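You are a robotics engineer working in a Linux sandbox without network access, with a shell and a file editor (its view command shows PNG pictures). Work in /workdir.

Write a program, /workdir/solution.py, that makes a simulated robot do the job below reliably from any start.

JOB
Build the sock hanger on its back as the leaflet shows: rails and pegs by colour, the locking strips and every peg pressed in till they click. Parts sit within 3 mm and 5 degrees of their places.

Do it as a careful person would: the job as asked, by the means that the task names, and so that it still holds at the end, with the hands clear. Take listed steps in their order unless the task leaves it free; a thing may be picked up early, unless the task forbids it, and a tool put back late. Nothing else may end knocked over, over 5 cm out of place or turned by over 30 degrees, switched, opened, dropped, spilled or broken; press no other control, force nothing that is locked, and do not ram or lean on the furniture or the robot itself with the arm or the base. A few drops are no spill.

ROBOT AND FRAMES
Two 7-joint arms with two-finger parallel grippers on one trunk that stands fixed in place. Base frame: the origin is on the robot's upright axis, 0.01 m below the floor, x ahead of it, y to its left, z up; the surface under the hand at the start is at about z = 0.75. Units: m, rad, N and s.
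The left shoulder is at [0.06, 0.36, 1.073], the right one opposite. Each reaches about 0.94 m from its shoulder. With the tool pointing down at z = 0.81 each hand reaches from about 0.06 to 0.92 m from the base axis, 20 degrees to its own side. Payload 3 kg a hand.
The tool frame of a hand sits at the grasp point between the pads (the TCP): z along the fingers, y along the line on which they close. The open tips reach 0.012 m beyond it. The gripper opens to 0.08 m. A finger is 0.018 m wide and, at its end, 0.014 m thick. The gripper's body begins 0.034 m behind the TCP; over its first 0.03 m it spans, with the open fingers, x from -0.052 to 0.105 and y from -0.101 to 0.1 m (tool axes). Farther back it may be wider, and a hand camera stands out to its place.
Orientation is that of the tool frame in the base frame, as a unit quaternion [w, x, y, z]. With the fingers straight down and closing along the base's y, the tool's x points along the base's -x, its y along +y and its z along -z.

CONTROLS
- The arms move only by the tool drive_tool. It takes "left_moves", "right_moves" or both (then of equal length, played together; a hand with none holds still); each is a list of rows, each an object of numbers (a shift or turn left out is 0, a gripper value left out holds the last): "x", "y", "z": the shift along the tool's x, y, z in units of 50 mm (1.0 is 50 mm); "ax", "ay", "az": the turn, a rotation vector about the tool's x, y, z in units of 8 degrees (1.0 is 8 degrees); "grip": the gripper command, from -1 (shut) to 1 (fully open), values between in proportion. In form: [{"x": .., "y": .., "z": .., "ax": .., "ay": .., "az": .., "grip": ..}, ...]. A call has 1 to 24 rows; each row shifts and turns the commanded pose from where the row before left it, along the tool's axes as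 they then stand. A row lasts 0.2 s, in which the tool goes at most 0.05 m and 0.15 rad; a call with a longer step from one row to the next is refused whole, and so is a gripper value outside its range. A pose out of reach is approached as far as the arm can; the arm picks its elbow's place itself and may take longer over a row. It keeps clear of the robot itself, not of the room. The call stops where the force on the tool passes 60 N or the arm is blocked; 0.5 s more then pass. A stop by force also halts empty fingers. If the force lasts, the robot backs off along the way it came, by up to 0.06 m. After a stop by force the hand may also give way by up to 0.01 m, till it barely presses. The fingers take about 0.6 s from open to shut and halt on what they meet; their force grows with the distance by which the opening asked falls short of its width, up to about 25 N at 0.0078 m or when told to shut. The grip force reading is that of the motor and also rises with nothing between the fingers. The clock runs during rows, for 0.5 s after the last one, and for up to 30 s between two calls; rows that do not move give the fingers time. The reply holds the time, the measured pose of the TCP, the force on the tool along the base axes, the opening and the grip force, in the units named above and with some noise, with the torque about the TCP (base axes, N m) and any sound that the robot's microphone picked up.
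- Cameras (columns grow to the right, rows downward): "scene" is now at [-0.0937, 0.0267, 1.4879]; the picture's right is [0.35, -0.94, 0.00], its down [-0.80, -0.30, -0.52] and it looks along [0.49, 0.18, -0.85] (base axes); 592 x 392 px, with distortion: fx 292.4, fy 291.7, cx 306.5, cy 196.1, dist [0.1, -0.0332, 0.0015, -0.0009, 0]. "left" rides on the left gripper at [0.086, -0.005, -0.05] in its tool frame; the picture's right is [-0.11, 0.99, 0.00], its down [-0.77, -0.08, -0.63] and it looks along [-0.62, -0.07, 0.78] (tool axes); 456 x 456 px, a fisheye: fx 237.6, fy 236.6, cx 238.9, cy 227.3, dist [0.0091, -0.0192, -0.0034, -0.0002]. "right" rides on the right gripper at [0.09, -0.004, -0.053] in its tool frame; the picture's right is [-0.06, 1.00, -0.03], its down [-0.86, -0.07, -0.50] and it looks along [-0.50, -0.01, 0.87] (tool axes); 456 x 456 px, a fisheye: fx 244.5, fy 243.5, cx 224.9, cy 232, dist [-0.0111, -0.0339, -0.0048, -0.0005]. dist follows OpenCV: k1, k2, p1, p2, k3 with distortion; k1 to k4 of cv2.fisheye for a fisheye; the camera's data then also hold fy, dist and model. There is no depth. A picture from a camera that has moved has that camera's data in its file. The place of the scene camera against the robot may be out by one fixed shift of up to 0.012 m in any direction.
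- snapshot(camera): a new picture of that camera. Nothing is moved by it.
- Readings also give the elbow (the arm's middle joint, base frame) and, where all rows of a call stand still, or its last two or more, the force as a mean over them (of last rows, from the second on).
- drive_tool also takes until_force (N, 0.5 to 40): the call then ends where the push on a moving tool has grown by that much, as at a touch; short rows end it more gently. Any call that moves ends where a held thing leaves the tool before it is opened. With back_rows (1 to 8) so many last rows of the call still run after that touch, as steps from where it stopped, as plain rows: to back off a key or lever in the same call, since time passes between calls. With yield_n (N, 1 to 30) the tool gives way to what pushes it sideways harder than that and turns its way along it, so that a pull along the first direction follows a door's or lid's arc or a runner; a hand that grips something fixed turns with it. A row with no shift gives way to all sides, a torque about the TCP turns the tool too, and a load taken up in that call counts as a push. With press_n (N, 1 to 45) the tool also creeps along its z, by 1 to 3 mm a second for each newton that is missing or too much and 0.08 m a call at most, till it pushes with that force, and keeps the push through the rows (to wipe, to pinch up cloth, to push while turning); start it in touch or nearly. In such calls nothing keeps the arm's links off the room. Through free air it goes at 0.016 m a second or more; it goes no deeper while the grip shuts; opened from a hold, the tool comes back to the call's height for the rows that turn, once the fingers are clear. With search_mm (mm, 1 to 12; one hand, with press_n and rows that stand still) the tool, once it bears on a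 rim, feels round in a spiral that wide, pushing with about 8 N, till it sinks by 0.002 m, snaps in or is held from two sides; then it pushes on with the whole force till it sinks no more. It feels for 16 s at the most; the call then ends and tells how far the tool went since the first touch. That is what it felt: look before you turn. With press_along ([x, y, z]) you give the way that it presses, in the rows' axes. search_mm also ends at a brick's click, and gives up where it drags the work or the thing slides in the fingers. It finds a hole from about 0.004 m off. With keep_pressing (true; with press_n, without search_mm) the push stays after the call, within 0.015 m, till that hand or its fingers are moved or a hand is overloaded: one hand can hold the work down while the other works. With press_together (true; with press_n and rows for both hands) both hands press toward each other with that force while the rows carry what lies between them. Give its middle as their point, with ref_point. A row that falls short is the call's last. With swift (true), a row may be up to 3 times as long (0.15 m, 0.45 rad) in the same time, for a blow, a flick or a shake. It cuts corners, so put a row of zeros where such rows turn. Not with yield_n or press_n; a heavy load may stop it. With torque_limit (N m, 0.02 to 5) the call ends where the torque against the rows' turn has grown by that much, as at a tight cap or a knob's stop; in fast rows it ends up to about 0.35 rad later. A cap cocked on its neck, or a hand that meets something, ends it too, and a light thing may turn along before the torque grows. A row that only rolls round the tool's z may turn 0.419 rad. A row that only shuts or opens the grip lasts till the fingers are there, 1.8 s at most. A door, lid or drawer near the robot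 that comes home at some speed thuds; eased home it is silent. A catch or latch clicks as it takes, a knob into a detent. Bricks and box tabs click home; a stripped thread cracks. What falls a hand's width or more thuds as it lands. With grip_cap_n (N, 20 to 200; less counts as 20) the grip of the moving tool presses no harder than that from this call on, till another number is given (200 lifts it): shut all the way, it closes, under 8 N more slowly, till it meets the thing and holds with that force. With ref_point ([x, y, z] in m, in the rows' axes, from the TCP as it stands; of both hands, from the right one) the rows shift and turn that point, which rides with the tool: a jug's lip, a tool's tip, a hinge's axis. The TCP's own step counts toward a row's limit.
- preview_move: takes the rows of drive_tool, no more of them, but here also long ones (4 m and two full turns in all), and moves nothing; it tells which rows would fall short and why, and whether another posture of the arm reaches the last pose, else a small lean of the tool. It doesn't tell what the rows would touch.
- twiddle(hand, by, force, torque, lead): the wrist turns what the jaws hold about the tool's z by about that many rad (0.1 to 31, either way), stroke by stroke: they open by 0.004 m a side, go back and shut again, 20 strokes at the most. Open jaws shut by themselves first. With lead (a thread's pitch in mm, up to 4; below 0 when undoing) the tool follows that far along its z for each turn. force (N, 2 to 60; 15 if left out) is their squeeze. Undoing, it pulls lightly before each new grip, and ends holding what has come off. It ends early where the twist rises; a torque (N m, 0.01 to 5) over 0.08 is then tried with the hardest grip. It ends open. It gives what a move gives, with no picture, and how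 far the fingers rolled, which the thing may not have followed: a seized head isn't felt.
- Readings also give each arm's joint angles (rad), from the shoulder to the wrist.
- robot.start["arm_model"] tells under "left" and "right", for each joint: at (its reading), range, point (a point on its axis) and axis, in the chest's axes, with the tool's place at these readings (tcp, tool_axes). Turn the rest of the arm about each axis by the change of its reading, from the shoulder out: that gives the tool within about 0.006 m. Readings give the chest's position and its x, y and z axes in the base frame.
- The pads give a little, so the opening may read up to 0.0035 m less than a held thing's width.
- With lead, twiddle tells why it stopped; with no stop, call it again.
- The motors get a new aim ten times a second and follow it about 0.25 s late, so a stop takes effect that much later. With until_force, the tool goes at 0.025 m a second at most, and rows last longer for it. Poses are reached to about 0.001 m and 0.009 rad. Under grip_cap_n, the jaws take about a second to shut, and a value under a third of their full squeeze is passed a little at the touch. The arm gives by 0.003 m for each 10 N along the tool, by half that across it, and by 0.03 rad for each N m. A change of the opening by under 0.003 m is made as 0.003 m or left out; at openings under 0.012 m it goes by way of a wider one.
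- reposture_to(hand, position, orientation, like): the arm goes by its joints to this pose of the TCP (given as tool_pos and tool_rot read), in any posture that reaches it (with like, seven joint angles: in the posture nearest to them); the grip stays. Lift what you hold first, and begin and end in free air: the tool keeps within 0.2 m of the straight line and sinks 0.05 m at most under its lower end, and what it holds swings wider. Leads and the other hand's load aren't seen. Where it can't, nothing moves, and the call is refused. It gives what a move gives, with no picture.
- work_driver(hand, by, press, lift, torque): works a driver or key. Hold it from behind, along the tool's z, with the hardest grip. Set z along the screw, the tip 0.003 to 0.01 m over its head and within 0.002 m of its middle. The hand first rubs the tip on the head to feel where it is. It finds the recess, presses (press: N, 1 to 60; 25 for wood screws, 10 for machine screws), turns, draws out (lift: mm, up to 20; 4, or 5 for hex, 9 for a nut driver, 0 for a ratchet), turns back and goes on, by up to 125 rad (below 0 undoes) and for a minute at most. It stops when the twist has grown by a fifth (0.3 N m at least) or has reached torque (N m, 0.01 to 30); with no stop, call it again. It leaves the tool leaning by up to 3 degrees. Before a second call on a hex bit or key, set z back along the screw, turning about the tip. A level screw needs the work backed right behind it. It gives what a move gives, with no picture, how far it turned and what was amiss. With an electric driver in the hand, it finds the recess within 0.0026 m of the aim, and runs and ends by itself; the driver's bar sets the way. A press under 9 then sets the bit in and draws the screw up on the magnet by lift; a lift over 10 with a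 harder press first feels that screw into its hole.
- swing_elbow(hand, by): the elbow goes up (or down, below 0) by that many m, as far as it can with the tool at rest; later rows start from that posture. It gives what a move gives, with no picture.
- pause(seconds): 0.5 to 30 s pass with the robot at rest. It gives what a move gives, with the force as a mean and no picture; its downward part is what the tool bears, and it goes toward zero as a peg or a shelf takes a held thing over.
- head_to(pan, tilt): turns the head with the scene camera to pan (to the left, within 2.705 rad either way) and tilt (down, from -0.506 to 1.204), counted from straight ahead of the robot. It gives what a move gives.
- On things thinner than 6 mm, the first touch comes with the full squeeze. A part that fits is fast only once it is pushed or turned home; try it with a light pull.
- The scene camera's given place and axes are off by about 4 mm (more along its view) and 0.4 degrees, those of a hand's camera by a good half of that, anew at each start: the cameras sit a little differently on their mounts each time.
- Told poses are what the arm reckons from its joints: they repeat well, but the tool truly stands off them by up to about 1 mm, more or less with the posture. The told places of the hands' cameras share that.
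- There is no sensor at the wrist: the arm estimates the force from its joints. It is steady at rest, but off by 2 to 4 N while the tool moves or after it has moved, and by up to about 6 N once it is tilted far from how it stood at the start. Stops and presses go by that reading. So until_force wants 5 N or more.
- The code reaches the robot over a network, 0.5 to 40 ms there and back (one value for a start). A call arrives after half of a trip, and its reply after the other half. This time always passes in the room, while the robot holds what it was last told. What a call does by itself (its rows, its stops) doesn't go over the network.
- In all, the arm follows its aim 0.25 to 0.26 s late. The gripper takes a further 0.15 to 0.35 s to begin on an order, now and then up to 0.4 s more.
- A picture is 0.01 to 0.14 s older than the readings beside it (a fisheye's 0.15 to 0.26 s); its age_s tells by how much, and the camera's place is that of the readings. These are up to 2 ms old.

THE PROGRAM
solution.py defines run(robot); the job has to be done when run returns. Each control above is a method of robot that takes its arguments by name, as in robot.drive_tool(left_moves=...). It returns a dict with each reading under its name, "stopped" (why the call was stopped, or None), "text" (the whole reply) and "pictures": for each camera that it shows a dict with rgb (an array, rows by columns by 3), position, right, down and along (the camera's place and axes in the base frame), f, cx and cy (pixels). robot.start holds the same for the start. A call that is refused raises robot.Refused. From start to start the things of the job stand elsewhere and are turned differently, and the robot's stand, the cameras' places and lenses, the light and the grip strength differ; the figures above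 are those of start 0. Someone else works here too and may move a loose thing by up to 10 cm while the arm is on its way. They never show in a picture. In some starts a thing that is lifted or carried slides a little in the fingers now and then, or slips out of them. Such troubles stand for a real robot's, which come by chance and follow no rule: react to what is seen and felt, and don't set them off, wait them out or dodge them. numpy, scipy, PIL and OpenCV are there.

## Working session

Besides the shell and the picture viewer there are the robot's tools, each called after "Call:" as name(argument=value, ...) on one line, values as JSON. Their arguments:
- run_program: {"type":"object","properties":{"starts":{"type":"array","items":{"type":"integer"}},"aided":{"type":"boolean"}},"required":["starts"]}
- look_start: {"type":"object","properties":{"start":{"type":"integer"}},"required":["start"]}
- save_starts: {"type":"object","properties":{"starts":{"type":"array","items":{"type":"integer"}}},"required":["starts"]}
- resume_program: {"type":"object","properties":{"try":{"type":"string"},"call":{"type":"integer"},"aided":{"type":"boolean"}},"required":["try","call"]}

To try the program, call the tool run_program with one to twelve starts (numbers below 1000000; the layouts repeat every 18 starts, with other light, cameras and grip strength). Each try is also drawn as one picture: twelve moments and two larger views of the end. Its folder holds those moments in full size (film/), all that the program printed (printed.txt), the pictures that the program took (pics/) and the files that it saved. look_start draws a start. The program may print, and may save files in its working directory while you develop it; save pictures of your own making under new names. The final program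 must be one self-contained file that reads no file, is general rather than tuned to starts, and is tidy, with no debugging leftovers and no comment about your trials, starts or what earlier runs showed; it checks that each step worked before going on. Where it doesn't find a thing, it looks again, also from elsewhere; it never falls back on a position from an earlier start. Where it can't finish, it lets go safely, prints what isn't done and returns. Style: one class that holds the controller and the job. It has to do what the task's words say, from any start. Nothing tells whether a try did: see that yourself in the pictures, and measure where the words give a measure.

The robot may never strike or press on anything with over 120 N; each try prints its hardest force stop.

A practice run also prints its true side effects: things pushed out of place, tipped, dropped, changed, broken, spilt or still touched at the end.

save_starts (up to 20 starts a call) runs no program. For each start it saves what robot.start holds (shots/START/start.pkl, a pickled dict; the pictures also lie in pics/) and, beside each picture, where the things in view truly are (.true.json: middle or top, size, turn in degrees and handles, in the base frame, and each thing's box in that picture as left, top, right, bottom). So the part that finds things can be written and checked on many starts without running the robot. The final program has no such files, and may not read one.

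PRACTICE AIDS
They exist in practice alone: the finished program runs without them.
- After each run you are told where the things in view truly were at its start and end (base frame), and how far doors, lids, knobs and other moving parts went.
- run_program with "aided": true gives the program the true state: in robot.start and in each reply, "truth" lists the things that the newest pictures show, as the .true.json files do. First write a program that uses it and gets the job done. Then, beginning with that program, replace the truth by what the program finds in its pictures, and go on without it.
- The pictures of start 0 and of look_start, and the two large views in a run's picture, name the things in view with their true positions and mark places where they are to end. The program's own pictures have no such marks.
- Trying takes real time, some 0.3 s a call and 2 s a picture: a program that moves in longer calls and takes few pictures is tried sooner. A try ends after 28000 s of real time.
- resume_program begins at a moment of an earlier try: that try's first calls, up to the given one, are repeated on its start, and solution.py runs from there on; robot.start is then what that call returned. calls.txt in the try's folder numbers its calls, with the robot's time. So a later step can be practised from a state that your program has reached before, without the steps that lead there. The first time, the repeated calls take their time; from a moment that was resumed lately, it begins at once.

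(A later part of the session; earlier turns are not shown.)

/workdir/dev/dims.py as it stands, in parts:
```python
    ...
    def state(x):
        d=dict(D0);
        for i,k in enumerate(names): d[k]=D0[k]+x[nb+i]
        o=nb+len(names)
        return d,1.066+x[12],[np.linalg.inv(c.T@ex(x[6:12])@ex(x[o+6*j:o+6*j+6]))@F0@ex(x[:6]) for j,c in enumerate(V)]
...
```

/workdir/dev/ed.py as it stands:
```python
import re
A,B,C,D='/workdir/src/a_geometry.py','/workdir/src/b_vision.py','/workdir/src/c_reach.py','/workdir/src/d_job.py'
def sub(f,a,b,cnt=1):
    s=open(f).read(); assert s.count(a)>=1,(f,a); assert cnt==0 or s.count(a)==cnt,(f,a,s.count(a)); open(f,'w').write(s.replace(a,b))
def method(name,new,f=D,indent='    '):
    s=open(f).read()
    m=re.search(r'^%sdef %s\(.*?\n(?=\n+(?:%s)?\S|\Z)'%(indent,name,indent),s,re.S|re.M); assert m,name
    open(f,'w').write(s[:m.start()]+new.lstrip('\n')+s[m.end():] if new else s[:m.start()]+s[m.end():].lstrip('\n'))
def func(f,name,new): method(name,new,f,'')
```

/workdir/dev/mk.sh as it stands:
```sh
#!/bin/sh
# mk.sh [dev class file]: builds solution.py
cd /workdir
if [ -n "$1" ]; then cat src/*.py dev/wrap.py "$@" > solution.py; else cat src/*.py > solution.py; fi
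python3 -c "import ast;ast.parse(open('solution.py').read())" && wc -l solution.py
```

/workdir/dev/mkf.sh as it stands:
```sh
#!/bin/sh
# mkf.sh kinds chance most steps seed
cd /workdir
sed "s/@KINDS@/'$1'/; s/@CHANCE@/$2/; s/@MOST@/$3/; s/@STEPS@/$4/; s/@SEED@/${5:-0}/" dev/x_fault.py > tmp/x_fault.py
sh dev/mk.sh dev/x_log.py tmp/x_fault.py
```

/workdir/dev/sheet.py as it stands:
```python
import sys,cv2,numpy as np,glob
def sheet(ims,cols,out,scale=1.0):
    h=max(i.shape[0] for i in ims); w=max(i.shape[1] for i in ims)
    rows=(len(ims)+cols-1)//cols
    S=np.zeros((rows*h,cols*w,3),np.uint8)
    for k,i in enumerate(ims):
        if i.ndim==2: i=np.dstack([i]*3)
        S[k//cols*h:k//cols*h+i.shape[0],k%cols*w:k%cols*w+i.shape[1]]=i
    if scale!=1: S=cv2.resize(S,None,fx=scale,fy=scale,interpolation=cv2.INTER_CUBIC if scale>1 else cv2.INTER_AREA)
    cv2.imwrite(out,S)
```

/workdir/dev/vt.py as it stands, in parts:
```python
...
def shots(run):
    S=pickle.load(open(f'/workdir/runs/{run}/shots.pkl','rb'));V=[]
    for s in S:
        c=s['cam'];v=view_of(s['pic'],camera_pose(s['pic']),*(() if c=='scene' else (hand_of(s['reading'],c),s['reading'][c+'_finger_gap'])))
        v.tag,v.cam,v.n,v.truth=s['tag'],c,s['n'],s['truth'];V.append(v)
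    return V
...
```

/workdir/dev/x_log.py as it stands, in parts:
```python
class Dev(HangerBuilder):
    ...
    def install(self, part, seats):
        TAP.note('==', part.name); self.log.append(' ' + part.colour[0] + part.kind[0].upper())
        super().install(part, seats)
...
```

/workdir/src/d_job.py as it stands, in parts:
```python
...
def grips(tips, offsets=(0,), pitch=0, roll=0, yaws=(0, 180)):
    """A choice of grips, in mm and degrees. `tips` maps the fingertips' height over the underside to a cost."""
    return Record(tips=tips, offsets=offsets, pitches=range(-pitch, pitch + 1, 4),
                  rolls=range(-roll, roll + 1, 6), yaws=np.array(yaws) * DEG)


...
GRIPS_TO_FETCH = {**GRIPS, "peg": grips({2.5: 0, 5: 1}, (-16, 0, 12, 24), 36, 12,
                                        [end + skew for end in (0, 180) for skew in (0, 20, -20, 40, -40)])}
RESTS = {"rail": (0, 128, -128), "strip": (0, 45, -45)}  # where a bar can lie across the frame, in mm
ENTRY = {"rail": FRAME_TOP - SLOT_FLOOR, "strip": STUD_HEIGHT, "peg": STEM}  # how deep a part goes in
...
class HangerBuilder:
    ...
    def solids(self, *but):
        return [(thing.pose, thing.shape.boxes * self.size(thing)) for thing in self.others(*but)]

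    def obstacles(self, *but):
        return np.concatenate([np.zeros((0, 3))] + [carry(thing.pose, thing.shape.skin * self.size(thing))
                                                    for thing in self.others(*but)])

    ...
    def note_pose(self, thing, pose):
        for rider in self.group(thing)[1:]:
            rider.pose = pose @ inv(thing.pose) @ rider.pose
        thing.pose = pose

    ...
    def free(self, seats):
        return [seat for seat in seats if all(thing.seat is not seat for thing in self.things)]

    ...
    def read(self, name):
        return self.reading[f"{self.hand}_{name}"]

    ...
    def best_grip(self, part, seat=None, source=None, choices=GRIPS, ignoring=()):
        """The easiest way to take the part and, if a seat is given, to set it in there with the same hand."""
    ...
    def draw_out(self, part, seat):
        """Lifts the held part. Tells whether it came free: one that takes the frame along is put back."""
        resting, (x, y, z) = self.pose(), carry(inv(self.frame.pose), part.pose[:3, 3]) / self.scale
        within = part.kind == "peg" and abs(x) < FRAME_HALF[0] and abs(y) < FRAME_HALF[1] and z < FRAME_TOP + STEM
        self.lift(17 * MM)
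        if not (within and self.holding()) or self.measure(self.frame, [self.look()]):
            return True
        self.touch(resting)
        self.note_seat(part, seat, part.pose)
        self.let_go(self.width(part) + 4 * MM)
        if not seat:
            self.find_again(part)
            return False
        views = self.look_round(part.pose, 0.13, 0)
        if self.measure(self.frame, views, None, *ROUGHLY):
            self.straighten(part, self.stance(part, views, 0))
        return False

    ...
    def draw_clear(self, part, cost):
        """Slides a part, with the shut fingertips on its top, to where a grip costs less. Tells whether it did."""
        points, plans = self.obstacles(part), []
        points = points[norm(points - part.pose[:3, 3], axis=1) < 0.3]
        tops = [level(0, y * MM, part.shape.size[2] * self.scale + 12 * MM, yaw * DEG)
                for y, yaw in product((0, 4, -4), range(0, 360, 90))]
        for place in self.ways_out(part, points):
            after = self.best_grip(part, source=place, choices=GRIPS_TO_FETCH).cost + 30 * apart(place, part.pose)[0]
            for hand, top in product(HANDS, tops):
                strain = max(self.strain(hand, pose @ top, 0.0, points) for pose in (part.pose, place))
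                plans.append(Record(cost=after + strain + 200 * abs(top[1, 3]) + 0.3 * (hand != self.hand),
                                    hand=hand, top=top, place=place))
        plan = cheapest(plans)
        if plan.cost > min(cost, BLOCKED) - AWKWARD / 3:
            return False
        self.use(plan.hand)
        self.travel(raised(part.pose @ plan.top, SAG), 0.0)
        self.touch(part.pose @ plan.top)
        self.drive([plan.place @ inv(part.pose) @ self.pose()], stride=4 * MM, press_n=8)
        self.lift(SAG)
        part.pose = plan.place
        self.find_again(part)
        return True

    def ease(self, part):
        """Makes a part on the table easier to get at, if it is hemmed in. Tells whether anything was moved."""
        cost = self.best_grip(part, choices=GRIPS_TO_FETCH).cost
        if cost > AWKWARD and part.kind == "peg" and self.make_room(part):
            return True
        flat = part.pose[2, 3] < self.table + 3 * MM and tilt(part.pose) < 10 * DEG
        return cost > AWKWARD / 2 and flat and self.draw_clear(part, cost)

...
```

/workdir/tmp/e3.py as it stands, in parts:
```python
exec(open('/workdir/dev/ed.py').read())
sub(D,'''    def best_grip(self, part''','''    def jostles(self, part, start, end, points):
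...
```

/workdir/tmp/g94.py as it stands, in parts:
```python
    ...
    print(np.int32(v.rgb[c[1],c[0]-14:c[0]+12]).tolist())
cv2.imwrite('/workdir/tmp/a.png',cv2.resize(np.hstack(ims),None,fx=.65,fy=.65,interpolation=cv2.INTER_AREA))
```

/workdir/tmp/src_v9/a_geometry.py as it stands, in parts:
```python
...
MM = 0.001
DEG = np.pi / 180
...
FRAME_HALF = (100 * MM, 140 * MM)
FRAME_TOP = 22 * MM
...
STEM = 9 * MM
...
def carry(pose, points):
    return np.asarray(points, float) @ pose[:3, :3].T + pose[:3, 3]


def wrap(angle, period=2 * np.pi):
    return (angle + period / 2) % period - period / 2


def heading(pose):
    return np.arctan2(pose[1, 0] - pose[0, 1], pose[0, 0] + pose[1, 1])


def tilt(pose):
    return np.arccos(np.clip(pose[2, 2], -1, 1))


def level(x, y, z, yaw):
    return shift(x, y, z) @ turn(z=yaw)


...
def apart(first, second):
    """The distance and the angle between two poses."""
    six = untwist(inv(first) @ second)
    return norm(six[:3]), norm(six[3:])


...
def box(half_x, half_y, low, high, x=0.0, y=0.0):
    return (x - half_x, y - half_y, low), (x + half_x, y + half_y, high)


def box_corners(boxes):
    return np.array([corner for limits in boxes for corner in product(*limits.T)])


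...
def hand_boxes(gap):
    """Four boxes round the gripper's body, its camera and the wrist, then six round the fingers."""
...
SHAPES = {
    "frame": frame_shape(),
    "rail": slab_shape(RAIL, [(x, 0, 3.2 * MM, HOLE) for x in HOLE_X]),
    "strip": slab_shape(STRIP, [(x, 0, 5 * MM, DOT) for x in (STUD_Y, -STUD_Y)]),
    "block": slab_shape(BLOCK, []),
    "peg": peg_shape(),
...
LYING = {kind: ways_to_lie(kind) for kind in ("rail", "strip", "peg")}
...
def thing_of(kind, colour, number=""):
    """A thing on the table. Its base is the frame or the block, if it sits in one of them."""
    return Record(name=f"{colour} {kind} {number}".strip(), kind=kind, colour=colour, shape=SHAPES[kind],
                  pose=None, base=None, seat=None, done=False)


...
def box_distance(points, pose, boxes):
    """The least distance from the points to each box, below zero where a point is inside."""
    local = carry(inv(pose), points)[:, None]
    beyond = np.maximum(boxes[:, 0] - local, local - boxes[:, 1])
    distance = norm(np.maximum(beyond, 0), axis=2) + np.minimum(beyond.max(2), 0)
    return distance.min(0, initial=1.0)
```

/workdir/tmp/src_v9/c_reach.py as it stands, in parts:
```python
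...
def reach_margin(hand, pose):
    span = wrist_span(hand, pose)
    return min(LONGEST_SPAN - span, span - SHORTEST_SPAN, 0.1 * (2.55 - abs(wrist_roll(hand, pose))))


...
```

```bash
cd /workdir && cat > tmp/e4.py <<'EOF'
exec(open('/workdir/dev/ed.py').read())
sub(D,'''        resting, (x, y, z) = self.pose(), carry(inv(self.frame.pose), part.pose[:3, 3]) / self.scale
        within = part.kind == "peg" and abs(x) < FRAME_HALF[0] and abs(y) < FRAME_HALF[1] and z < FRAME_TOP + STEM
''','''        resting, place = self.pose(), carry(inv(self.frame.pose), part.pose[:3, 3]) / self.scale
        within = part.kind == "peg" and np.all(abs(place[:2]) < FRAME_HALF)
''')
sub(D,'flat = part.pose[2, 3] < self.table + 3 * MM and tilt(part.pose) < 10 * DEG','flat = part.pose[2, 3] < self.table + 8 * MM and tilt(part.pose) < 15 * DEG')
EOF
python3 tmp/e4.py; cat > tmp/mc.py <<'EOF'
exec(open('/workdir/dev/vt.py').read())
class J(HangerBuilder):
    def use(self,h): self.hand=h
    def travel(self,*a): pass
    def touch(self,*a): pass
    def drive(self,*a,**k): pass
    def lift(self,*a): pass
    def pose(self): return np.eye(4)
    def find_again(self,p): pass
j=J.__new__(J);j.__dict__.update(pickle.load(open(f'/workdir/runs/{sys.argv[1]}/state.pkl','rb')))
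for t in j.things: t.shape=SHAPES[t.kind]
j.things=[t for t in j.things if t.kind!='peg' or t.colour in sys.argv[2].split(',')]
corners = np.concatenate([carry(pose, box_corners(boxes)) for pose, boxes in j.solids(j.tin)])
j.ground = cv2.convexHull(np.float32(corners[:, :2]))
part=thing_of('peg','pink');j.things.append(part)
rng=np.random.default_rng(0);n=0
while n<int(sys.argv[3]):
    f=int(rng.random()<.8);part.shape=LYING['peg'][f]
    x,y,a=rng.uniform(-70,70),rng.uniform(-100,float(sys.argv[4])),rng.uniform(0,360)
    part.pose=j.frame.pose@level(x*MM,y*MM,(4 if abs(x)<35 else 0)*MM,a*DEG)
    pts=j.obstacles(part)
    col=part.shape.boxes*j.scale*(1,1,0)+np.array(box(0,0,7*MM,.1))
    if box_distance(pts,part.pose,col).min()<0.5*MM: continue
    n+=1;o=[];t0=time.time()
    for k in range(3):
        p=j.best_grip(part,choices=GRIPS_TO_FETCH);p0=part.pose
        o.append('%.1f'%p.cost+(' (off%.0f sk%.0f g%.0f)'%(norm(p.grasp[:2,3])*1e3,wrap(heading(p.grasp),np.pi)/DEG,p.gap*1e3) if p.cost<99 else ''))
        if not j.ease(part): break
        o.append('drag%.0f'%(apart(p0,part.pose)[0]*1e3))
    print('f%d %.0f %.0f %.0f'%(f,x,y,wrap(a,180)),*o,'%.0fs'%(time.time()-t0),flush=True)
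EOF
timeout 550 python3 tmp/mc.py 039_start161 blue 22 30
```

```text
f1 41 -70 19 6.6 (off12 sk0 g22) 377s
```

```bash
cd /workdir && cat > tmp/e5.py <<'EOF'
exec(open('/workdir/dev/ed.py').read())
if 'PLAIN_GRIPS' not in open(D).read():
    sub(D,'RESTS = {','PLAIN_GRIPS = {kind: grips(choice.tips, choice.offsets) for kind, choice in GRIPS_TO_FETCH.items()}\nRESTS = {')
    sub(D,'source=place, choices=GRIPS_TO_FETCH','source=place, choices=PLAIN_GRIPS')
EOF
python3 tmp/e5.py; timeout 500 python3 tmp/mc.py 039_start161 blue 22 30
```

```text
f1 41 -70 19 6.6 (off12 sk0 g22) 93s
f1 24 -74 -21 5.5 (off12 sk0 g22) 51s
f1 33 -8 -24 8.2 (off12 sk0 g22) 83s
f1 -37 4 -28 9.7 (off12 sk0 g22) 168s
f0 1 -55 -2 20.5 (off16 sk3 g30) drag20 1.4 (off12 sk0 g18) 100s
```

```bash
cd /workdir && ps aux --sort=-%cpu | head -4 | cut -c1-150; cat > tmp/e6.py <<'EOF'
exec(open('/workdir/dev/ed.py').read())
func(A,'box_distance','''
def box_distance(points, pose, boxes):
    """The least distance from the points to each box, below zero where a point is inside."""
    local, distances = pose[:3, :3].T @ (points - pose[:3, 3]).T, []
    for low, high in boxes[..., None]:
        beyond = np.maximum(low - local, local - high)
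        depth = beyond.max(0).min(initial=1.0)
        distances.append(depth if depth < 0 else np.sqrt((np.maximum(beyond, 0) ** 2).sum(0).min(initial=1.0)))
    return np.array(distances)
''')
EOF
cat > tmp/sp.py <<'EOF'
exec(open('/workdir/dev/vt.py').read())
P=np.random.default_rng(0).uniform(-.2,.2,(4000,3));B=hand_boxes(.03);pose=level(.01,0,.15,.3)
t=time.time()
for i in range(200): r=box_distance(P,pose,B)
print((time.time()-t)/200*1e3,'ms',r*1e3, box_distance(np.zeros((0,3)),pose,B)[:2])
t=time.time()
for i in range(200): reach_margin('left',pose)
print((time.time()-t)/200*1e3)
EOF
python3 tmp/sp.py; python3 tmp/e6.py; python3 tmp/sp.py; tail -12 src/a_geometry.py
```

```text
USER       PID %CPU %MEM    VSZ   RSS TTY      STAT START   TIME COMMAND
root         1  0.3  0.3  66068 14140 ?        S<Ll Jan04   3:15 /process_api --firecracker-init --addr 0.0.0.0:2024 --max-ws-buffer-size 32768 --bloc
root      7461  0.2  0.0      0     0 ?        I    05:27   1:11 [kdamond.0]
5.153348445892334 ms [ -6.64   1.12 -11.69  81.28   3.51   2.9   -6.32   4.72   4.82  -7.41] [1. 1.]
0.018233060836791992
0.4005551338195801 ms [ -6.64   1.12 -11.69  81.28   3.51   2.9   -6.32   4.72   4.82  -7.41] [1. 1.]
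0.018999576568603516
    enter, leave = np.minimum(first, second).max(2), np.maximum(first, second).min(2)
    return ((enter < leave) & (enter > 0) & (enter < 1 - slack / norm(rays, axis=1))).any(0)


def box_distance(points, pose, boxes):
    """The least distance from the points to each box, below zero where a point is inside."""
    local, distances = pose[:3, :3].T @ (points - pose[:3, 3]).T, []
    for low, high in boxes[..., None]:
        beyond = np.maximum(low - local, local - high)
        depth = beyond.max(0).min(initial=1.0)
        distances.append(depth if depth < 0 else np.sqrt((np.maximum(beyond, 0) ** 2).sum(0).min(initial=1.0)))
    return np.array(distances)
```

```bash
cd /workdir && timeout 280 python3 tmp/mc.py 039_start161 blue 20 30
```

```text
f1 41 -70 19 6.6 (off12 sk0 g22) 13s
f1 24 -74 -21 5.5 (off12 sk0 g22) 7s
f1 33 -8 -24 8.2 (off12 sk0 g22) 12s
f1 -37 4 -28 9.7 (off12 sk0 g22) 25s
f0 1 -55 -2 20.5 (off16 sk3 g30) drag20 1.4 (off12 sk0 g18) 14s
f1 11 -75 9 3.6 (off12 sk0 g22) 2s
f1 -25 -8 -14 10.4 (off24 sk0 g22) 15s
f1 29 7 -7 28.9 (off24 sk2 g22) drag10 6.3 (off12 sk0 g22) 25s
f1 8 -71 21 6.2 (off0 sk0 g25) 12s
f1 12 -5 7 8.4 (off24 sk0 g22) 17s
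f1 15 -75 42 4.0 (off0 sk0 g25) 2s
f1 44 -72 27 4.4 (off0 sk0 g25) 2s
f1 -2 -76 -10 2.8 (off24 sk0 g22) 2s
f0 21 -68 -24 1.4 (off12 sk0 g18) 0s
f1 10 -81 5 27.7 (off0 sk-2 g30) drag10 2.0 (off12 sk0 g22) 18s
f0 -6 -2 -5 4.9 (off16 sk0 g18) 7s
f0 35 -64 -22 3.4 (off16 sk0 g18) 2s
f1 -35 5 -18 12.4 (off12 sk0 g22) 17s
f1 -36 -6 -9 11.0 (off24 sk0 g22) 18s
f1 14 12 -12 37.7 (off16 sk-3 g30) drag10 7.3 (off12 sk0 g22) 27s
```

```bash
cd /workdir && cat > dev/x_res.py <<'EOF'


_Logged = Dev


class Dev(_Logged):
    def survey(self):
        st = _pickle.load(open('/workdir/runs/%s/state.pkl' % RUN, 'rb'))
        for k in ('reading', 'log', 'ref', 'seen'): st.pop(k)
        vars(self).update(st)
        for t in self.things: t.shape = SHAPES[t.kind]
        self.hand, self.load = HAND, None
        if FRAME: self.note_pose(self.frame, level(*FRAME[:2], self.table, FRAME[2] * DEG))
        if self.ground is None:
            corners = np.concatenate([carry(pose, box_corners(boxes)) for pose, boxes in self.solids(self.tin)] + [carry(self.frame.pose, [(-.1, .45, 0), (.1, .45, 0)])])
            self.ground = cv2.convexHull(np.float32(corners[:, :2]))
        part = next(t for t in self.things if t.name == PART)
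        part.pose, part.done = level(*PLACE, self.table, 0), False
        self.find_again(part)
        step = next(s for s in self.steps if (s[0].kind, s[0].colour) == (part.kind, part.colour))
        self.install(part, self.free(step))
        self.steps = []
EOF
echo "RUN, HAND, FRAME, PART, PLACE = '039_start163', 'right', (0.5619, 0.0669, 8.1), 'yellow peg 2', (0.586, 0.002)" > tmp/x_par.py; sh dev/mk.sh dev/x_log.py dev/x_res.py tmp/x_par.py
```

```text
1854 solution.py
```

Call:
resume_program(try="039_start163", call=420, aided=true)

```text
start 163: the program ran to its end; ended at 920 s after 73 calls; force stops 0; side effects: none; picture: runs/040_start163/film.png
truly, at the start (base frame, m): hanger frame middle [0.561, 0.07, 0.763], turned -83.0 degrees; blue rail middle [0.7, 0.14, 0.756], turned -1.0 degrees; yellow rail middle [0.43, 0.105, 0.756], turned -176.0 degrees; green rail middle [0.667, 0.524, 0.756], turned -46.0 degrees; pink rail middle [0.57, 0.326, 0.756], turned -98.0 degrees; blue swivel peg middle [0.714, -0.176, 0.791], turned 82.0 degrees; blue swivel peg middle [0.6, -0.147, 0.791], turned -168.0 degrees; blue swivel peg middle [0.539, -0.223, 0.791], turned 63.0 degrees; yellow swivel peg middle [0.57, -0.185, 0.791], turned 65.0 degrees; yellow swivel peg middle [0.672, -0.143, 0.791], turned 117.0 degrees; yellow swivel peg middle [0.683, -0.214, 0.791], turned 147.0 degrees; green swivel peg middle [0.642, -0.181, 0.791], turned 86.0 degrees; green swivel peg middle [0.611, -0.219, 0.791], turned 176.0 degrees; green swivel peg middle [0.623, -0.29, 0.791], turned -58.0 degrees; pink swivel peg middle [0.63, -0.11, 0.791], turned -147.0 degrees; pink swivel peg middle [0.653, -0.252, 0.791], turned -165.0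 degrees
truly, at the end (base frame, m): hanger frame middle [0.559, 0.067, 0.763], turned -81.0 degrees; blue rail middle [0.543, 0.171, 0.764], turned 99.0 degrees; yellow rail middle [0.553, 0.101, 0.764], turned -81.0 degrees; green rail middle [0.564, 0.033, 0.764], turned -81.0 degrees; pink rail middle [0.574, -0.037, 0.764], turned -81.0 degrees; blue swivel peg middle [0.593, 0.179, 0.796], turned 99.0 degrees; blue swivel peg middle [0.543, 0.171, 0.796], turned -81.0 degrees; blue swivel peg middle [0.493, 0.164, 0.796], turned 98.0 degrees; yellow swivel peg middle [0.503, 0.094, 0.796], turned -82.0 degrees; yellow swivel peg middle [0.553, 0.101, 0.796], turned 98.0 degrees; yellow swivel peg middle [0.684, -0.214, 0.791], turned 147.0 degrees; green swivel peg middle [0.642, -0.181, 0.791], turned 86.0 degrees; green swivel peg middle [0.612, -0.219, 0.791], turned 176.0 degrees; green swivel peg middle [0.623, -0.29, 0.791], turned -57.0 degrees; pink swivel peg middle [0.63, -0.109, 0.791], turned -147.0 degrees; pink swivel peg middle [0.654, -0.252, 0.791], turned -165.0 degrees
The sock hanger is built.
s0.966 G34 (LOST@0)(face 1 t14 z5) yPr(down@14)(LOST@19)(face 1 t0 z0)rH.! tilts
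```

```bash
cd /workdir && rm -rf tmp/src_v9 && cp -r src tmp/src_v9 && sh dev/mkf.sh "peg" 0.5 4 6 4
```

```text
1870 solution.py
```

Call:
run_program(starts=[164,165,166,167,168], aided=true)

```text
start 164: the program ran to its end; ended at 1436 s after 655 calls; force stops 0; side effects: none; picture: runs/041_start164/film.png
truly, at the start (base frame, m): hanger frame middle [0.671, 0.154, 0.753], turned 88.0 degrees; blue rail middle [0.62, 0.418, 0.747], turned 109.0 degrees; yellow rail middle [0.831, 0.146, 0.747], turned 2.0 degrees; green rail middle [0.594, 0.489, 0.747], turned -84.0 degrees; pink rail middle [0.504, 0.189, 0.747], turned -166.0 degrees; blue swivel peg middle [0.566, -0.205, 0.783], turned -54.0 degrees; blue swivel peg middle [0.536, -0.245, 0.783], turned 131.0 degrees; blue swivel peg middle [0.641, -0.197, 0.783], turned -123.0 degrees; yellow swivel peg middle [0.491, -0.213, 0.783], turned -73.0 degrees; yellow swivel peg middle [0.521, -0.172, 0.783], turned -57.0 degrees; yellow swivel peg middle [0.596, -0.164, 0.783], turned 164.0 degrees; green swivel peg middle [0.551, -0.131, 0.783], turned 67.0 degrees; green swivel peg middle [0.581, -0.09, 0.783], turned -88.0 degrees; green swivel peg middle [0.625, -0.123, 0.783], turned 30.0 degrees; pink swivel peg middle [0.67, -0.156, 0.783], turned 117.0 degrees; pink swivel peg middle [0.611, -0.237, 0.783], turned -11.0 degrees
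truly, at the end (base frame, m): hanger frame middle [0.669, 0.152, 0.753], turned 87.0 degrees; blue rail middle [0.664, 0.042, 0.755], turned 87.0 degrees; yellow rail middle [0.667, 0.115, 0.755], turned 88.0 degrees; green rail middle [0.67, 0.188, 0.755], turned -93.0 degrees; pink rail middle [0.674, 0.261, 0.755], turned -93.0 degrees; blue swivel peg middle [0.716, 0.04, 0.789], turned -93.0 degrees; blue swivel peg middle [0.664, 0.042, 0.788], turned -92.0 degrees; blue swivel peg middle [0.611, 0.045, 0.789], turned 87.0 degrees; yellow swivel peg middle [0.72, 0.113, 0.789], turned -93.0 degrees; yellow swivel peg middle [0.667, 0.115, 0.789], turned -93.0 degrees; yellow swivel peg middle [0.615, 0.117, 0.788], turned -93.0 degrees; green swivel peg middle [0.618, 0.191, 0.788], turned 87.0 degrees; green swivel peg middle [0.67, 0.189, 0.789], turned 88.0 degrees; green swivel peg middle [0.723, 0.186, 0.789], turned 87.0 degrees; pink swivel peg middle [0.621, 0.263, 0.789], turned -92.0 degrees; pink swivel peg middle [0.674, 0.261, 0.788], turned -93.0 degrees
The sock hanger is built.
s1.008 G34  gRl. bRl. pRlw. yR{kick@115 z3 t9}l(h 0 2 p-0). oSl(h -0 -2 p-0)! oSl.P! bPl! bPls-2.! bPr<DROP@235>(LOST@235)(face 1 t14 z9)lH! | yPr<thud@291><DROP@292>(LOST@292)(face 0 t0 z0)r<OUT@314>(hand over failed@317)(LOST@317)(face 1 t10 z3)rH! yPl.s3! yPl! | gPl! gPl<DROP@470>(LOST@470)(face 0 t0 z7)l(down@484)(LOST@488)(face 0 t0 z0)r{kick@516 z3 t5}Hs-4./3.2:5 sh0.49!(WEDGED@527) gPl<DROP@558>(LOST@558)(face seat t0 z7)l! | pPl! pPl! pPl! | tilts

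start 165: the program ran to its end; ended at 908 s after 499 calls; force stops 0; side effects: none; picture: runs/041_start165/film.png
truly, at the start (base frame, m): hanger frame middle [0.477, 0.004, 0.754], turned 88.0 degrees; blue rail middle [0.501, 0.206, 0.747], turned -81.0 degrees; yellow rail middle [0.436, 0.292, 0.747], turned -95.0 degrees; green rail middle [0.48, 0.38, 0.747], turned -102.0 degrees; pink rail middle [0.625, -0.015, 0.747], turned -7.0 degrees; blue swivel peg middle [0.566, -0.378, 0.781], turned 137.0 degrees; blue swivel peg middle [0.492, -0.247, 0.781], turned 106.0 degrees; blue swivel peg middle [0.609, -0.323, 0.781], turned -129.0 degrees; yellow swivel peg middle [0.499, -0.293, 0.781], turned -44.0 degrees; yellow swivel peg middle [0.601, -0.276, 0.781], turned -82.0 degrees; yellow swivel peg middle [0.55, -0.285, 0.781], turned 77.0 degrees; green swivel peg middle [0.558, -0.331, 0.781], turned -81.0 degrees; green swivel peg middle [0.617, -0.369, 0.781], turned 107.0 degrees; green swivel peg middle [0.543, -0.239, 0.781], turned 61.0 degrees; pink swivel peg middle [0.594, -0.23, 0.781], turned 71.0 degrees; pink swivel peg middle [0.507, -0.34, 0.781], turned -132.0 degrees
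truly, at the end (base frame, m): hanger frame middle [0.477, 0.001, 0.754], turned 86.0 degrees; blue rail middle [0.471, -0.1, 0.755], turned -94.0 degrees; yellow rail middle [0.475, -0.033, 0.755], turned -94.0 degrees; green rail middle [0.479, 0.035, 0.755], turned -94.0 degrees; pink rail middle [0.484, 0.102, 0.755], turned 86.0 degrees; blue swivel peg middle [0.422, -0.097, 0.786], turned 87.0 degrees; blue swivel peg middle [0.471, -0.1, 0.786], turned 86.0 degrees; blue swivel peg middle [0.52, -0.104, 0.786], turned -94.0 degrees; yellow swivel peg middle [0.427, -0.03, 0.786], turned -94.0 degrees; yellow swivel peg middle [0.476, -0.033, 0.787], turned -95.0 degrees; yellow swivel peg middle [0.524, -0.036, 0.786], turned 86.0 degrees; green swivel peg middle [0.43, 0.038, 0.786], turned -93.0 degrees; green swivel peg middle [0.617, -0.369, 0.781], turned 107.0 degrees; green swivel peg middle [0.458, -0.062, 0.751], turned 176.0 degrees; pink swivel peg middle [0.594, -0.23, 0.781], turned 71.0 degrees; pink swivel peg middle [0.507, -0.34, 0.781], turned -132.0 degrees
Stopped: neither hand can get at the green peg 8. Not put in: green peg, green peg, pink peg, pink peg, pink peg.
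s0.939 G21  yRl. gRl{slid@74 -0 -3 t0}(h 0 -2 p-0). bRl. pRl. oSl.P! oSl.P! bPr! bPr{slid@209 -1 -14 t1}s19f-13.6{slid@228 0 4 t1}! bPr! | yPr..! yPr.! yPr<thud@341><DROP@342>(LOST@342)(face seat t0 z7)rs-2! | gPr<thud@385><DROP@386>(LOST@386)(face 0 t0 z-0)r(down@406)(LOST@411)(face 0 t0 z-1)r{kick@436 z4 t3}Hs-8f4.4s-4.s-3.! gPl<thud@487><DROP@488>(LOST@488)(face 1 t9 z5)[room@495] tilts 2,98,

start 166: the program ran to its end; ended at 1062 s after 416 calls; force stops 0; side effects: none; picture: runs/041_start166/film.png
truly, at the start (base frame, m): hanger frame middle [0.512, -0.148, 0.747], turned -109.0 degrees; blue rail middle [0.538, 0.12, 0.74], turned -113.0 degrees; yellow rail middle [0.663, 0.331, 0.74], turned -74.0 degrees; green rail middle [0.646, -0.01, 0.74], turned 75.0 degrees; pink rail middle [0.55, 0.195, 0.74], turned 66.0 degrees; blue swivel peg middle [0.474, -0.432, 0.775], turned -124.0 degrees; blue swivel peg middle [0.483, -0.361, 0.775], turned -28.0 degrees; blue swivel peg middle [0.465, -0.503, 0.775], turned -1.0 degrees; yellow swivel peg middle [0.514, -0.405, 0.775], turned 140.0 degrees; yellow swivel peg middle [0.365, -0.444, 0.775], turned 111.0 degrees; yellow swivel peg middle [0.435, -0.46, 0.775], turned 14.0 degrees; green swivel peg middle [0.444, -0.389, 0.775], turned -114.0 degrees; green swivel peg middle [0.544, -0.448, 0.775], turned 139.0 degrees; green swivel peg middle [0.404, -0.416, 0.775], turned 12.0 degrees; pink swivel peg middle [0.425, -0.531, 0.775], turned -73.0 degrees; pink swivel peg middle [0.505, -0.476, 0.775], turned 121.0 degrees
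truly, at the end (base frame, m): hanger frame middle [0.515, -0.145, 0.747], turned -107.0 degrees; blue rail middle [0.545, -0.045, 0.748], turned -107.0 degrees; yellow rail middle [0.525, -0.112, 0.748], turned -107.0 degrees; green rail middle [0.504, -0.178, 0.748], turned 73.0 degrees; pink rail middle [0.484, -0.245, 0.748], turned 73.0 degrees; blue swivel peg middle [0.497, -0.031, 0.781], turned -108.0 degrees; blue swivel peg middle [0.545, -0.045, 0.78], turned -108.0 degrees; blue swivel peg middle [0.592, -0.06, 0.781], turned -107.0 degrees; yellow swivel peg middle [0.477, -0.097, 0.78], turned 72.0 degrees; yellow swivel peg middle [0.365, -0.444, 0.775], turned 112.0 degrees; yellow swivel peg middle [0.448, -0.249, 0.753], turned 73.0 degrees; green swivel peg middle [0.444, -0.388, 0.775], turned -114.0 degrees; green swivel peg middle [0.544, -0.447, 0.775], turned 139.0 degrees; green swivel peg middle [0.404, -0.416, 0.775], turned 12.0 degrees; pink swivel peg middle [0.426, -0.53, 0.775], turned -73.0 degrees; pink swivel peg middle [0.505, -0.475, 0.775], turned 122.0 degrees
Stopped: too many looks. Not put in: yellow peg, yellow peg, green peg, green peg, green peg, pink peg, pink peg, pink peg.
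s0.962 G37  yRl. gRl. bRl. pRlw. oSl! oSr! bPr.! bPr<DROP@194>(LOST@194)(face 0 t0 z1)[room@201](LOST@208)(face 1 t0 z-0)?[c17][room@215](LOST@218)(face 0 t39 z22)?[c12]r(down@233)(LOST@237)(face 0 t0 z-1)r{kick@263 z3 t3}Hs-6! bPr! | yPr! yPr<DROP@321>(LOST@321)(face 0 t23 z10)[room@328](LOST@334)(face 0 t21 z10)?[c28][room@341](LOST@348)(face 0 t20 z10)?[c28][room@355](LOST@361)(face 0 t22 z10)?[c23][room@368](LOST@374)(face 0 t21 z10)?[c28][room@381](LOST@387)(face 0 t23 z11)?[c26][room@394](LOST@400)(face 0 t22 z10)?[c30][room@407] tilts 2,93,

start 167: the program ran to its end; ended at 1529 s after 556 calls; force stops 0; side effects: none; picture: runs/041_start167/film.png
truly, at the start (base frame, m): hanger frame middle [0.538, 0.103, 0.763], turned -98.0 degrees; blue rail middle [0.477, 0.45, 0.756], turned -105.0 degrees; yellow rail middle [0.402, 0.266, 0.756], turned -4.0 degrees; green rail middle [0.747, 0.138, 0.756], turned 2.0 degrees; pink rail middle [0.591, 0.315, 0.756], turned -103.0 degrees; blue swivel peg middle [0.597, -0.19, 0.792], turned -88.0 degrees; blue swivel peg middle [0.647, -0.294, 0.792], turned -150.0 degrees; blue swivel peg middle [0.542, -0.187, 0.792], turned 43.0 degrees; yellow swivel peg middle [0.536, -0.288, 0.792], turned 99.0 degrees; yellow swivel peg middle [0.539, -0.237, 0.792], turned -48.0 degrees; yellow swivel peg middle [0.591, -0.291, 0.792], turned 95.0 degrees; green swivel peg middle [0.594, -0.24, 0.792], turned 11.0 degrees; green swivel peg middle [0.652, -0.193, 0.792], turned 2.0 degrees; green swivel peg middle [0.544, -0.137, 0.792], turned 39.0 degrees; pink swivel peg middle [0.655, -0.143, 0.792], turned -18.0 degrees; pink swivel peg middle [0.6, -0.14, 0.792], turned -5.0 degrees
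truly, at the end (base frame, m): hanger frame middle [0.535, 0.101, 0.763], turned -99.0 degrees; blue rail middle [0.551, 0.209, 0.764], turned -99.0 degrees; yellow rail middle [0.541, 0.136, 0.764], turned 81.0 degrees; green rail middle [0.529, 0.066, 0.764], turned 81.0 degrees; pink rail middle [0.518, -0.006, 0.764], turned -99.0 degrees; blue swivel peg middle [0.5, 0.218, 0.798], turned 82.0 degrees; blue swivel peg middle [0.551, 0.209, 0.798], turned 80.0 degrees; blue swivel peg middle [0.603, 0.201, 0.798], turned -99.0 degrees; yellow swivel peg middle [0.536, -0.287, 0.792], turned 99.0 degrees; yellow swivel peg middle [0.52, 0.168, 0.762], turned -69.0 degrees; yellow swivel peg middle [0.591, -0.29, 0.792], turned 95.0 degrees; green swivel peg middle [0.594, -0.24, 0.792], turned 11.0 degrees; green swivel peg middle [0.652, -0.193, 0.792], turned 2.0 degrees; green swivel peg middle [0.544, -0.136, 0.792], turned 39.0 degrees; pink swivel peg middle [0.655, -0.142, 0.792], turned -18.0 degrees; pink swivel peg middle [0.599, -0.139, 0.792], turned -5.0 degrees
Stopped: too many looks. Not put in: yellow peg, yellow peg, yellow peg, green peg, green peg, green peg, pink peg, pink peg, pink peg.
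s1.003 G38  yRl. bRl. pRlw. gRl. oSl! oS(LOST@143)(face 0 t0 z0)?l! bP{kick@176 z-19 t0}l(LOST@176)(face seat t0 z7)l<DROP@192>(LOST@192)(face 1 t13 z5)(LOST@209)(face 1 t12 z5)(WEDGED@204)?(LOST@227)(face 1 t17 z10)(WEDGED@222)??(LOST@247)(face 1 t0 z0)(WEDGED@242)?l(down@262)(LOST@267)(face 1 t0 z0)l{kick@295 z-3 t0}H! bPr<DROP@321>(LOST@321)(face 1 t0 z6)r(down@335)(LOST@339)(face 1 t0 z0)rHs-2! bPl<DROP@387>(LOST@387)(face 1 t0 z22)l(down@401)(LOST@405)(face 1 t0 z0)lH! | yPr<DROP@461>(LOST@461)(face 0 t6 z3)[room@468](LOST@474)(face 0 t7 z3)?[c29][room@481](LOST@487)(face 0 t7 z2)?[c29][room@494](LOST@500)(face 0 t6 z2)?[c32][room@507](LOST@513)(face 0 t6 z4)?[c30][room@520](LOST@526)(face 0 t7 z3)?[c28][room@533](LOST@539)(face 0 t6 z4)?[c29][room@546] tilts 85,

start 168: the program ran to its end; ended at 958 s after 507 calls; force stops 2, the hardest at 61 N; side effects: sa blue peg0 was dropped, not set down; picture: runs/041_start168/film.png
truly, at the start (base frame, m): hanger frame middle [0.491, 0.119, 0.764], turned -84.0 degrees; blue rail middle [0.514, 0.431, 0.757], turned -90.0 degrees; yellow rail middle [0.653, 0.047, 0.757], turned -12.0 degrees; green rail middle [0.61, 0.541, 0.757], turned -65.0 degrees; pink rail middle [0.338, 0.134, 0.757], turned 2.0 degrees; blue swivel peg middle [0.504, -0.199, 0.794], turned 37.0 degrees; blue swivel peg middle [0.392, -0.157, 0.794], turned -97.0 degrees; blue swivel peg middle [0.479, -0.082, 0.794], turned -67.0 degrees; yellow swivel peg middle [0.582, -0.201, 0.794], turned -44.0 degrees; yellow swivel peg middle [0.548, -0.161, 0.794], turned 31.0 degrees; yellow swivel peg middle [0.46, -0.237, 0.794], turned -146.0 degrees; green swivel peg middle [0.426, -0.197, 0.794], turned 16.0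 degrees; green swivel peg middle [0.495, -0.276, 0.794], turned 124.0 degrees; green swivel peg middle [0.538, -0.239, 0.794], turned -97.0 degrees; pink swivel peg middle [0.513, -0.122, 0.794], turned -64.0 degrees; pink swivel peg middle [0.436, -0.12, 0.794], turned 112.0 degrees
truly, at the end (base frame, m): hanger frame middle [0.502, 0.113, 0.764], turned -83.0 degrees; blue rail middle [0.489, 0.225, 0.765], turned -83.0 degrees; yellow rail middle [0.498, 0.15, 0.765], turned 97.0 degrees; green rail middle [0.506, 0.075, 0.765], turned -83.0 degrees; pink rail middle [0.516, 0.0, 0.765], turned 97.0 degrees; blue swivel peg middle [0.513, -0.241, 0.776], turned 25.0 degrees; blue swivel peg middle [0.489, 0.225, 0.8], turned -83.0 degrees; blue swivel peg middle [0.499, 0.15, 0.8], turned -83.0 degrees; yellow swivel peg middle [0.395, -0.16, 0.794], turned -50.0 degrees; yellow swivel peg middle [0.56, 0.082, 0.8], turned 97.0 degrees; yellow swivel peg middle [0.506, 0.075, 0.8], turned -83.0 degrees; green swivel peg middle [0.463, -0.24, 0.794], turned -49.0 degrees; green swivel peg middle [0.552, 0.157, 0.8], turned -84.0 degrees; green swivel peg middle [0.444, 0.144, 0.8], turned -83.0 degrees; pink swivel peg middle [0.452, 0.069, 0.8], turned -84.0 degrees; pink swivel peg middle [0.439, -0.122, 0.794], turned 112.0 degrees
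Stopped: the left arm was stopped on its way. Not put in: blue peg, blue peg, yellow peg, yellow peg, green peg, green peg, pink peg, pink peg, pink peg.
s1.042 G37  gRl. yRlww(h 1 0 p-4)w. bRl. pRl. oSl.P! oSl.P! bPl.! bPl<thud@223><DROP@224>(LOST@224)(face 0 t4 z17)[room@231 gPl. yPls2. gP/6.7:18?/8.1:18{kick@272 z1 t17}l{slid@285 -0 6 t1}! pPl<OUT@295>(LOST@295)(face 1 t0 z21)[room@309 gPr. yPr. yPr. pPr! bPr{slid@405 1 15 t0}^-15.1@418f15.2s-3.](LOST@452)(face 1 t17 z21)?r(down@465)(LOST@469)(face 0 t0 z-1)rH(down@498) tilts 93,
```

```bash
cd /workdir && cat > dev/at.py <<'EOF'
exec(open('/workdir/dev/vt.py').read())
# at.py cols scale run:call ...   the first hand picture at or after that call
ims=[]
for a in sys.argv[3:]:
    run,n=a.split(':');S=pickle.load(open(f'/workdir/runs/{run}/shots.pkl','rb'))
    s=next(s for s in S if s['n']>=int(n));im=s['pic']['rgb'][...,::-1]
    im=np.ascontiguousarray(cv2.copyMakeBorder(im[:,68:524],32,32,0,0,0) if s['cam']=='scene' else im[::-1,::-1]);cv2.putText(im,run[9:]+':%d'%s['n'],(4,16),0,.6,(0,255,255),2);ims.append(im)
sheet(ims,int(sys.argv[1]),'/workdir/tmp/a.png',float(sys.argv[2]))
EOF
python3 dev/at.py 3 0.9 041_start165:491 041_start166:324 041_start166:329 041_start167:464 041_start167:469 041_start167:205; python3 dev/tr.py 041_start168 484 18 | grep -v "^ fit"
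```

```text
484 l 24 427.0 199.4 1070.4 y -71.6 L-12.6 -37.9 F [0.2 -0.1 -2.1] g28.7 0.0 J [1.2 -1.0 -1.0 2.7 -0.2 0.8 -0.8] 
485 l 7 450.0 124.0 1072.9 y -89.5 L-0.3 -45.2 F [0.7 0.1 -1.2] g28.7 0.0 J [1.6 -0.9 -1.2 2.6 -0.2 0.6 -1.0] 
486 l 3 uf12 450.1 38.9 989.3 y -89.5 L-0.3 -45.2 F [0.1 -0.3 -2.0] g28.7 0.0 J [2.0 -0.8 -1.5 2.6 -0.2 0.2 -1.0] 
487 l 1 {'grip_cap_n': 36} 450.1 38.9 989.3 y -89.6 L-0.4 -45.2 F [0.0 -0.3 -2.0] g12.6 29.2 J [2.0 -0.8 -1.5 2.6 -0.2 0.2 -1.0] 
488 r 1 450.0 10.1 967.8 y 90.4 L0.2 -44.8 F [0.3 -1.9 0.3] g33.0 0.0 J [-0.9 0.8 1.4 2.5 -0.3 0.1 -0.9] 
489 r 9 451.0 -74.0 1052.2 y 90.4 L0.3 -44.8 F [-1.5 -1.5 2.2] g33.0 0.0 J [-1.4 0.9 1.8 2.6 -0.4 0.5 -0.9] 
490 r 24 472.1 -433.4 1062.8 y -9.9 L0.4 -0.3 F [-0.9 -0.6 0.0] g33.0 0.1 J [-2.4 0.6 2.3 2.5 -0.4 1.1 0.4] 
491 repos r 0 473.4 -433.4 1063.1 y -10.0 L0.2 -0.1 F [0.1 -0.6 0.9] g33.0 0.0 J [-0.2 -0.4 0.0 2.5 0.0 1.0 -0.0] 
492 r 16 254.6 -776.8 1044.5 y -64.9 L-0.1 -0.1 F [-1.4 0.2 -0.3] g33.0 0.1 J [-0.7 -0.3 -0.4 2.4 -0.1 1.0 0.1] 
493 repos r 0 254.2 -776.7 1043.0 y -64.9 L0.1 -0.1 F [1.1 -1.0 -0.2] g33.0 0.0 J [-1.2 -0.2 0.1 2.4 0.0 1.0 -0.0] 
494 l 24 473.4 432.6 1060.6 y 9.9 L-0.5 0.0 F [0.4 0.3 -0.7] g12.6 29.9 J [0.6 -0.5 -0.8 2.5 -0.4 1.1 0.3] 
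495 repos l 0 473.5 433.4 1063.0 y 9.9 L0.1 -0.2 F [-0.3 -0.2 0.8] g12.6 29.7 J [-0.0 -0.4 -0.1 2.5 -0.1 1.0 0.1] 
496 l 15 495.5 174.8 869.3 y 6.7 L-0.1 0.7 F [-0.2 -0.1 0.4] g12.6 30.1 
497 snapshot left #93 line pink peg 7
 hold changed [-0.02 0.65 0.06 0.19 -0.02 0.03]
 swing -1.5
498 l 8 502.6 147.7 877.2 y 6.8 L0.9 -0.6 F [0.6 0.3 3.0] g12.6 29.5 STOP stopped in row 7 (left hand): limit at 60 N 
-- set down pink peg 7
499 l 24 601.5 -57.0 850.0 y -134.8 L17.0 21.6 F [-1.0 -0.1 0.3] g12.6 29.5 
500 l 10 628.7 -113.6 821.8 y -173.2 L0.2 34.8 F [0.4 -0.5 0.0] g12.6 29.9 
501 l 2 uf7 628.1 -114.4 783.3 y -173.1 L0.1 35.1 F [0.6 0.1 -0.5] g12.6 29.5 STOP 
```

View /workdir/tmp/a.png

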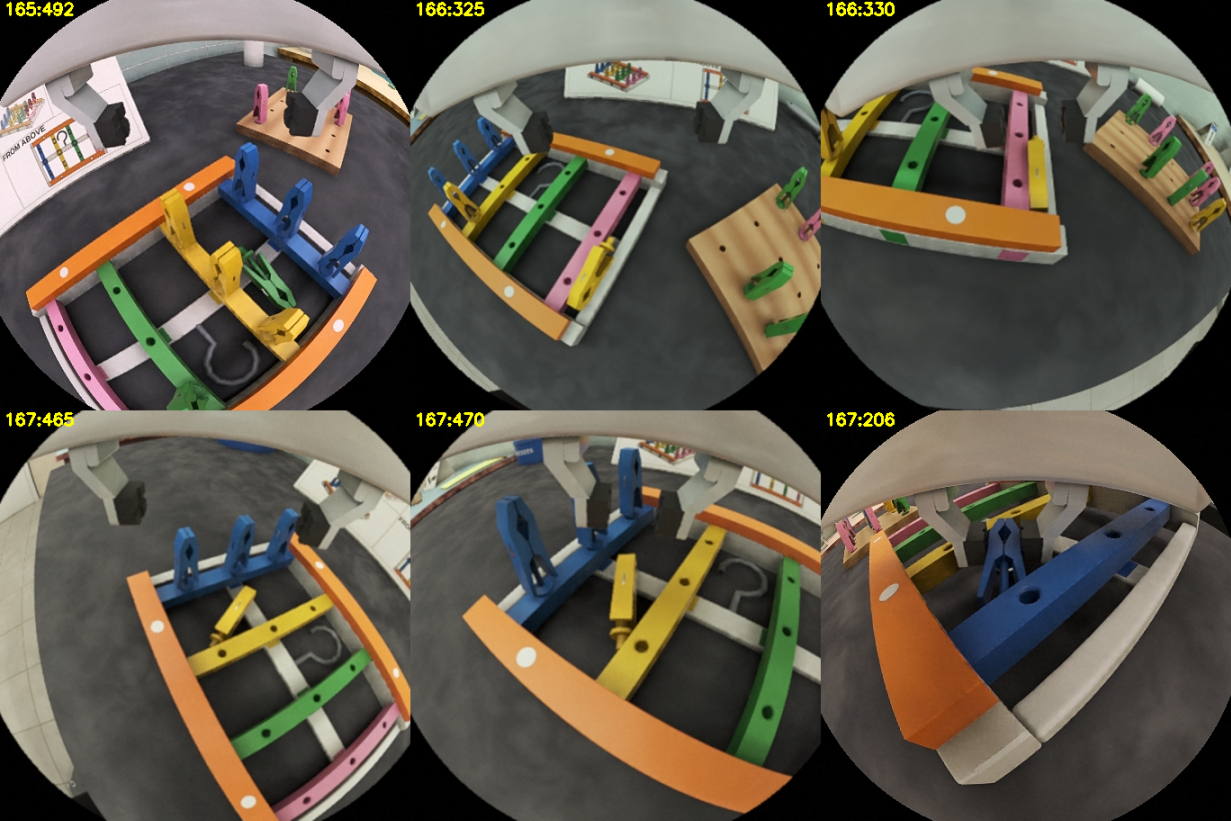

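```bash
cd /workdir && python3 - <<'EOF'
import glob,re
n=0;out=[]
for f in sorted(glob.glob('runs/0[2-4]*/printed.txt')):
    s=open(f).read()
    L=[l for l in s.split('\n') if re.match(r's[01]\.\d',l)]
    if not L: continue
    l=L[0]
    pegs=len(re.findall(r' [bygp]P',l))
    n+=pegs
    for m in re.finditer(r' ([bygp]P(?:(?! [bygpo][PRS]| \|).)*)',l):
        t=m[1]
        if 'LOST' in t and 'DROP' not in t: out.append(f[5:-12]+' '+re.sub(r'\{[^}]*\}','',t)[:110])
print(n/12,'runs worth of pegs');print('\n'.join(out))
EOF
python3 dev/tr.py 041_start168 496 3; python3 dev/at.py 3 0.9 041_start168:226 041_start168:472 041_start168:497
```

```text
49.5 runs worth of pegs
024_start60 gPl<OUT@340>(LOST@341)??????? tilts 91,
025_start58 yPr.s2.^5.0@301(search white frame@306)f1.9s40(down@314)(LOST@318)(face 1 t3 z3)lHs-2^3.4@357f5.2s3^8.5@372f0.
029_start77 gP(LOST@496) tilts 2,16,
029_start78 bPl(LOST@291)(face seat t0 z8)l!
031_start81 bPr(LOST@185)(face seat t0 z7)rs-4.s-4.s-4!
032_start84 yPr^38.7@412<thud@416>/0.5: sh0.00(WEDGED@412)/0.5: sh0.00(LOST@437) tilts 93,
032_start85 bPls40f-27.0^-30.5@204(WEDGED@204)(search white frame@219)?/6.4:72 sh0.35?/6.8:72 sh0.41(LOST@230)(face 0 t17 
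033_start90 bPl<OUT@263>(SHORT@263)(LOST@263)(face 0 t3 z16)[room@270
033_start91 gPr<OUT@349>(SHORT@349)(LOST@349)(face 1 t0 z16)l(down@372)(LOST@376)(face 1 t0 z1)lH.s2!
033_start91 pPr<OUT@464>(SHORT@464)(LOST@464) tilts 91,
036_start97 yPl<OUT@374>(LOST@374)(face 1 t0 z-1)l(down@387)(LOST@391)(face 1 t0 z1)lHs-4^-3.8@430f4.1.ls-2.!
040_start163 yPr(down@14)(LOST@19)(face 1 t0 z0)rH.! tilts 
041_start168 pPl<OUT@295>(LOST@295)(face 1 t0 z21)[room@309
041_start168 bPr^-15.1@418f15.2s-3.](LOST@452)(face 1 t17 z21)?r(down@465)(LOST@469)(face 0 t0 z-1)rH(down@498) tilts 93,
496 l 15 495.5 174.8 869.3 y 6.7 L-0.1 0.7 F [-0.2 -0.1 0.4] g12.6 30.1 
497 snapshot left #93 line pink peg 7
 fit pink peg 1 v 1 at [494.6 174. 814.5] -173.3 d [-0.02 0.65 0.06 0.19 -0.02 0.03] sup 0.37 share 0.81 n 99
 fit white frame 14 v 1 at [502.5 113.1 751.] 6.8 d [0.72 0.03 0.55 0. -0.08 0.25] sup 0.84 share 0.89 n 658
 fit yellow rail 1 v 1 at [497.9 150.6 759.] -173.2 d [0. 0. 0. -0. -0. 0.] sup 0.00 share 0.00 n 6
 hold changed [-0.02 0.65 0.06 0.19 -0.02 0.03]
 swing -1.5
498 l 8 502.6 147.7 877.2 y 6.8 L0.9 -0.6 F [0.6 0.3 3.0] g12.6 29.5 STOP stopped in row 7 (left hand): limit at 60 N 
-- set down pink peg 7
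```

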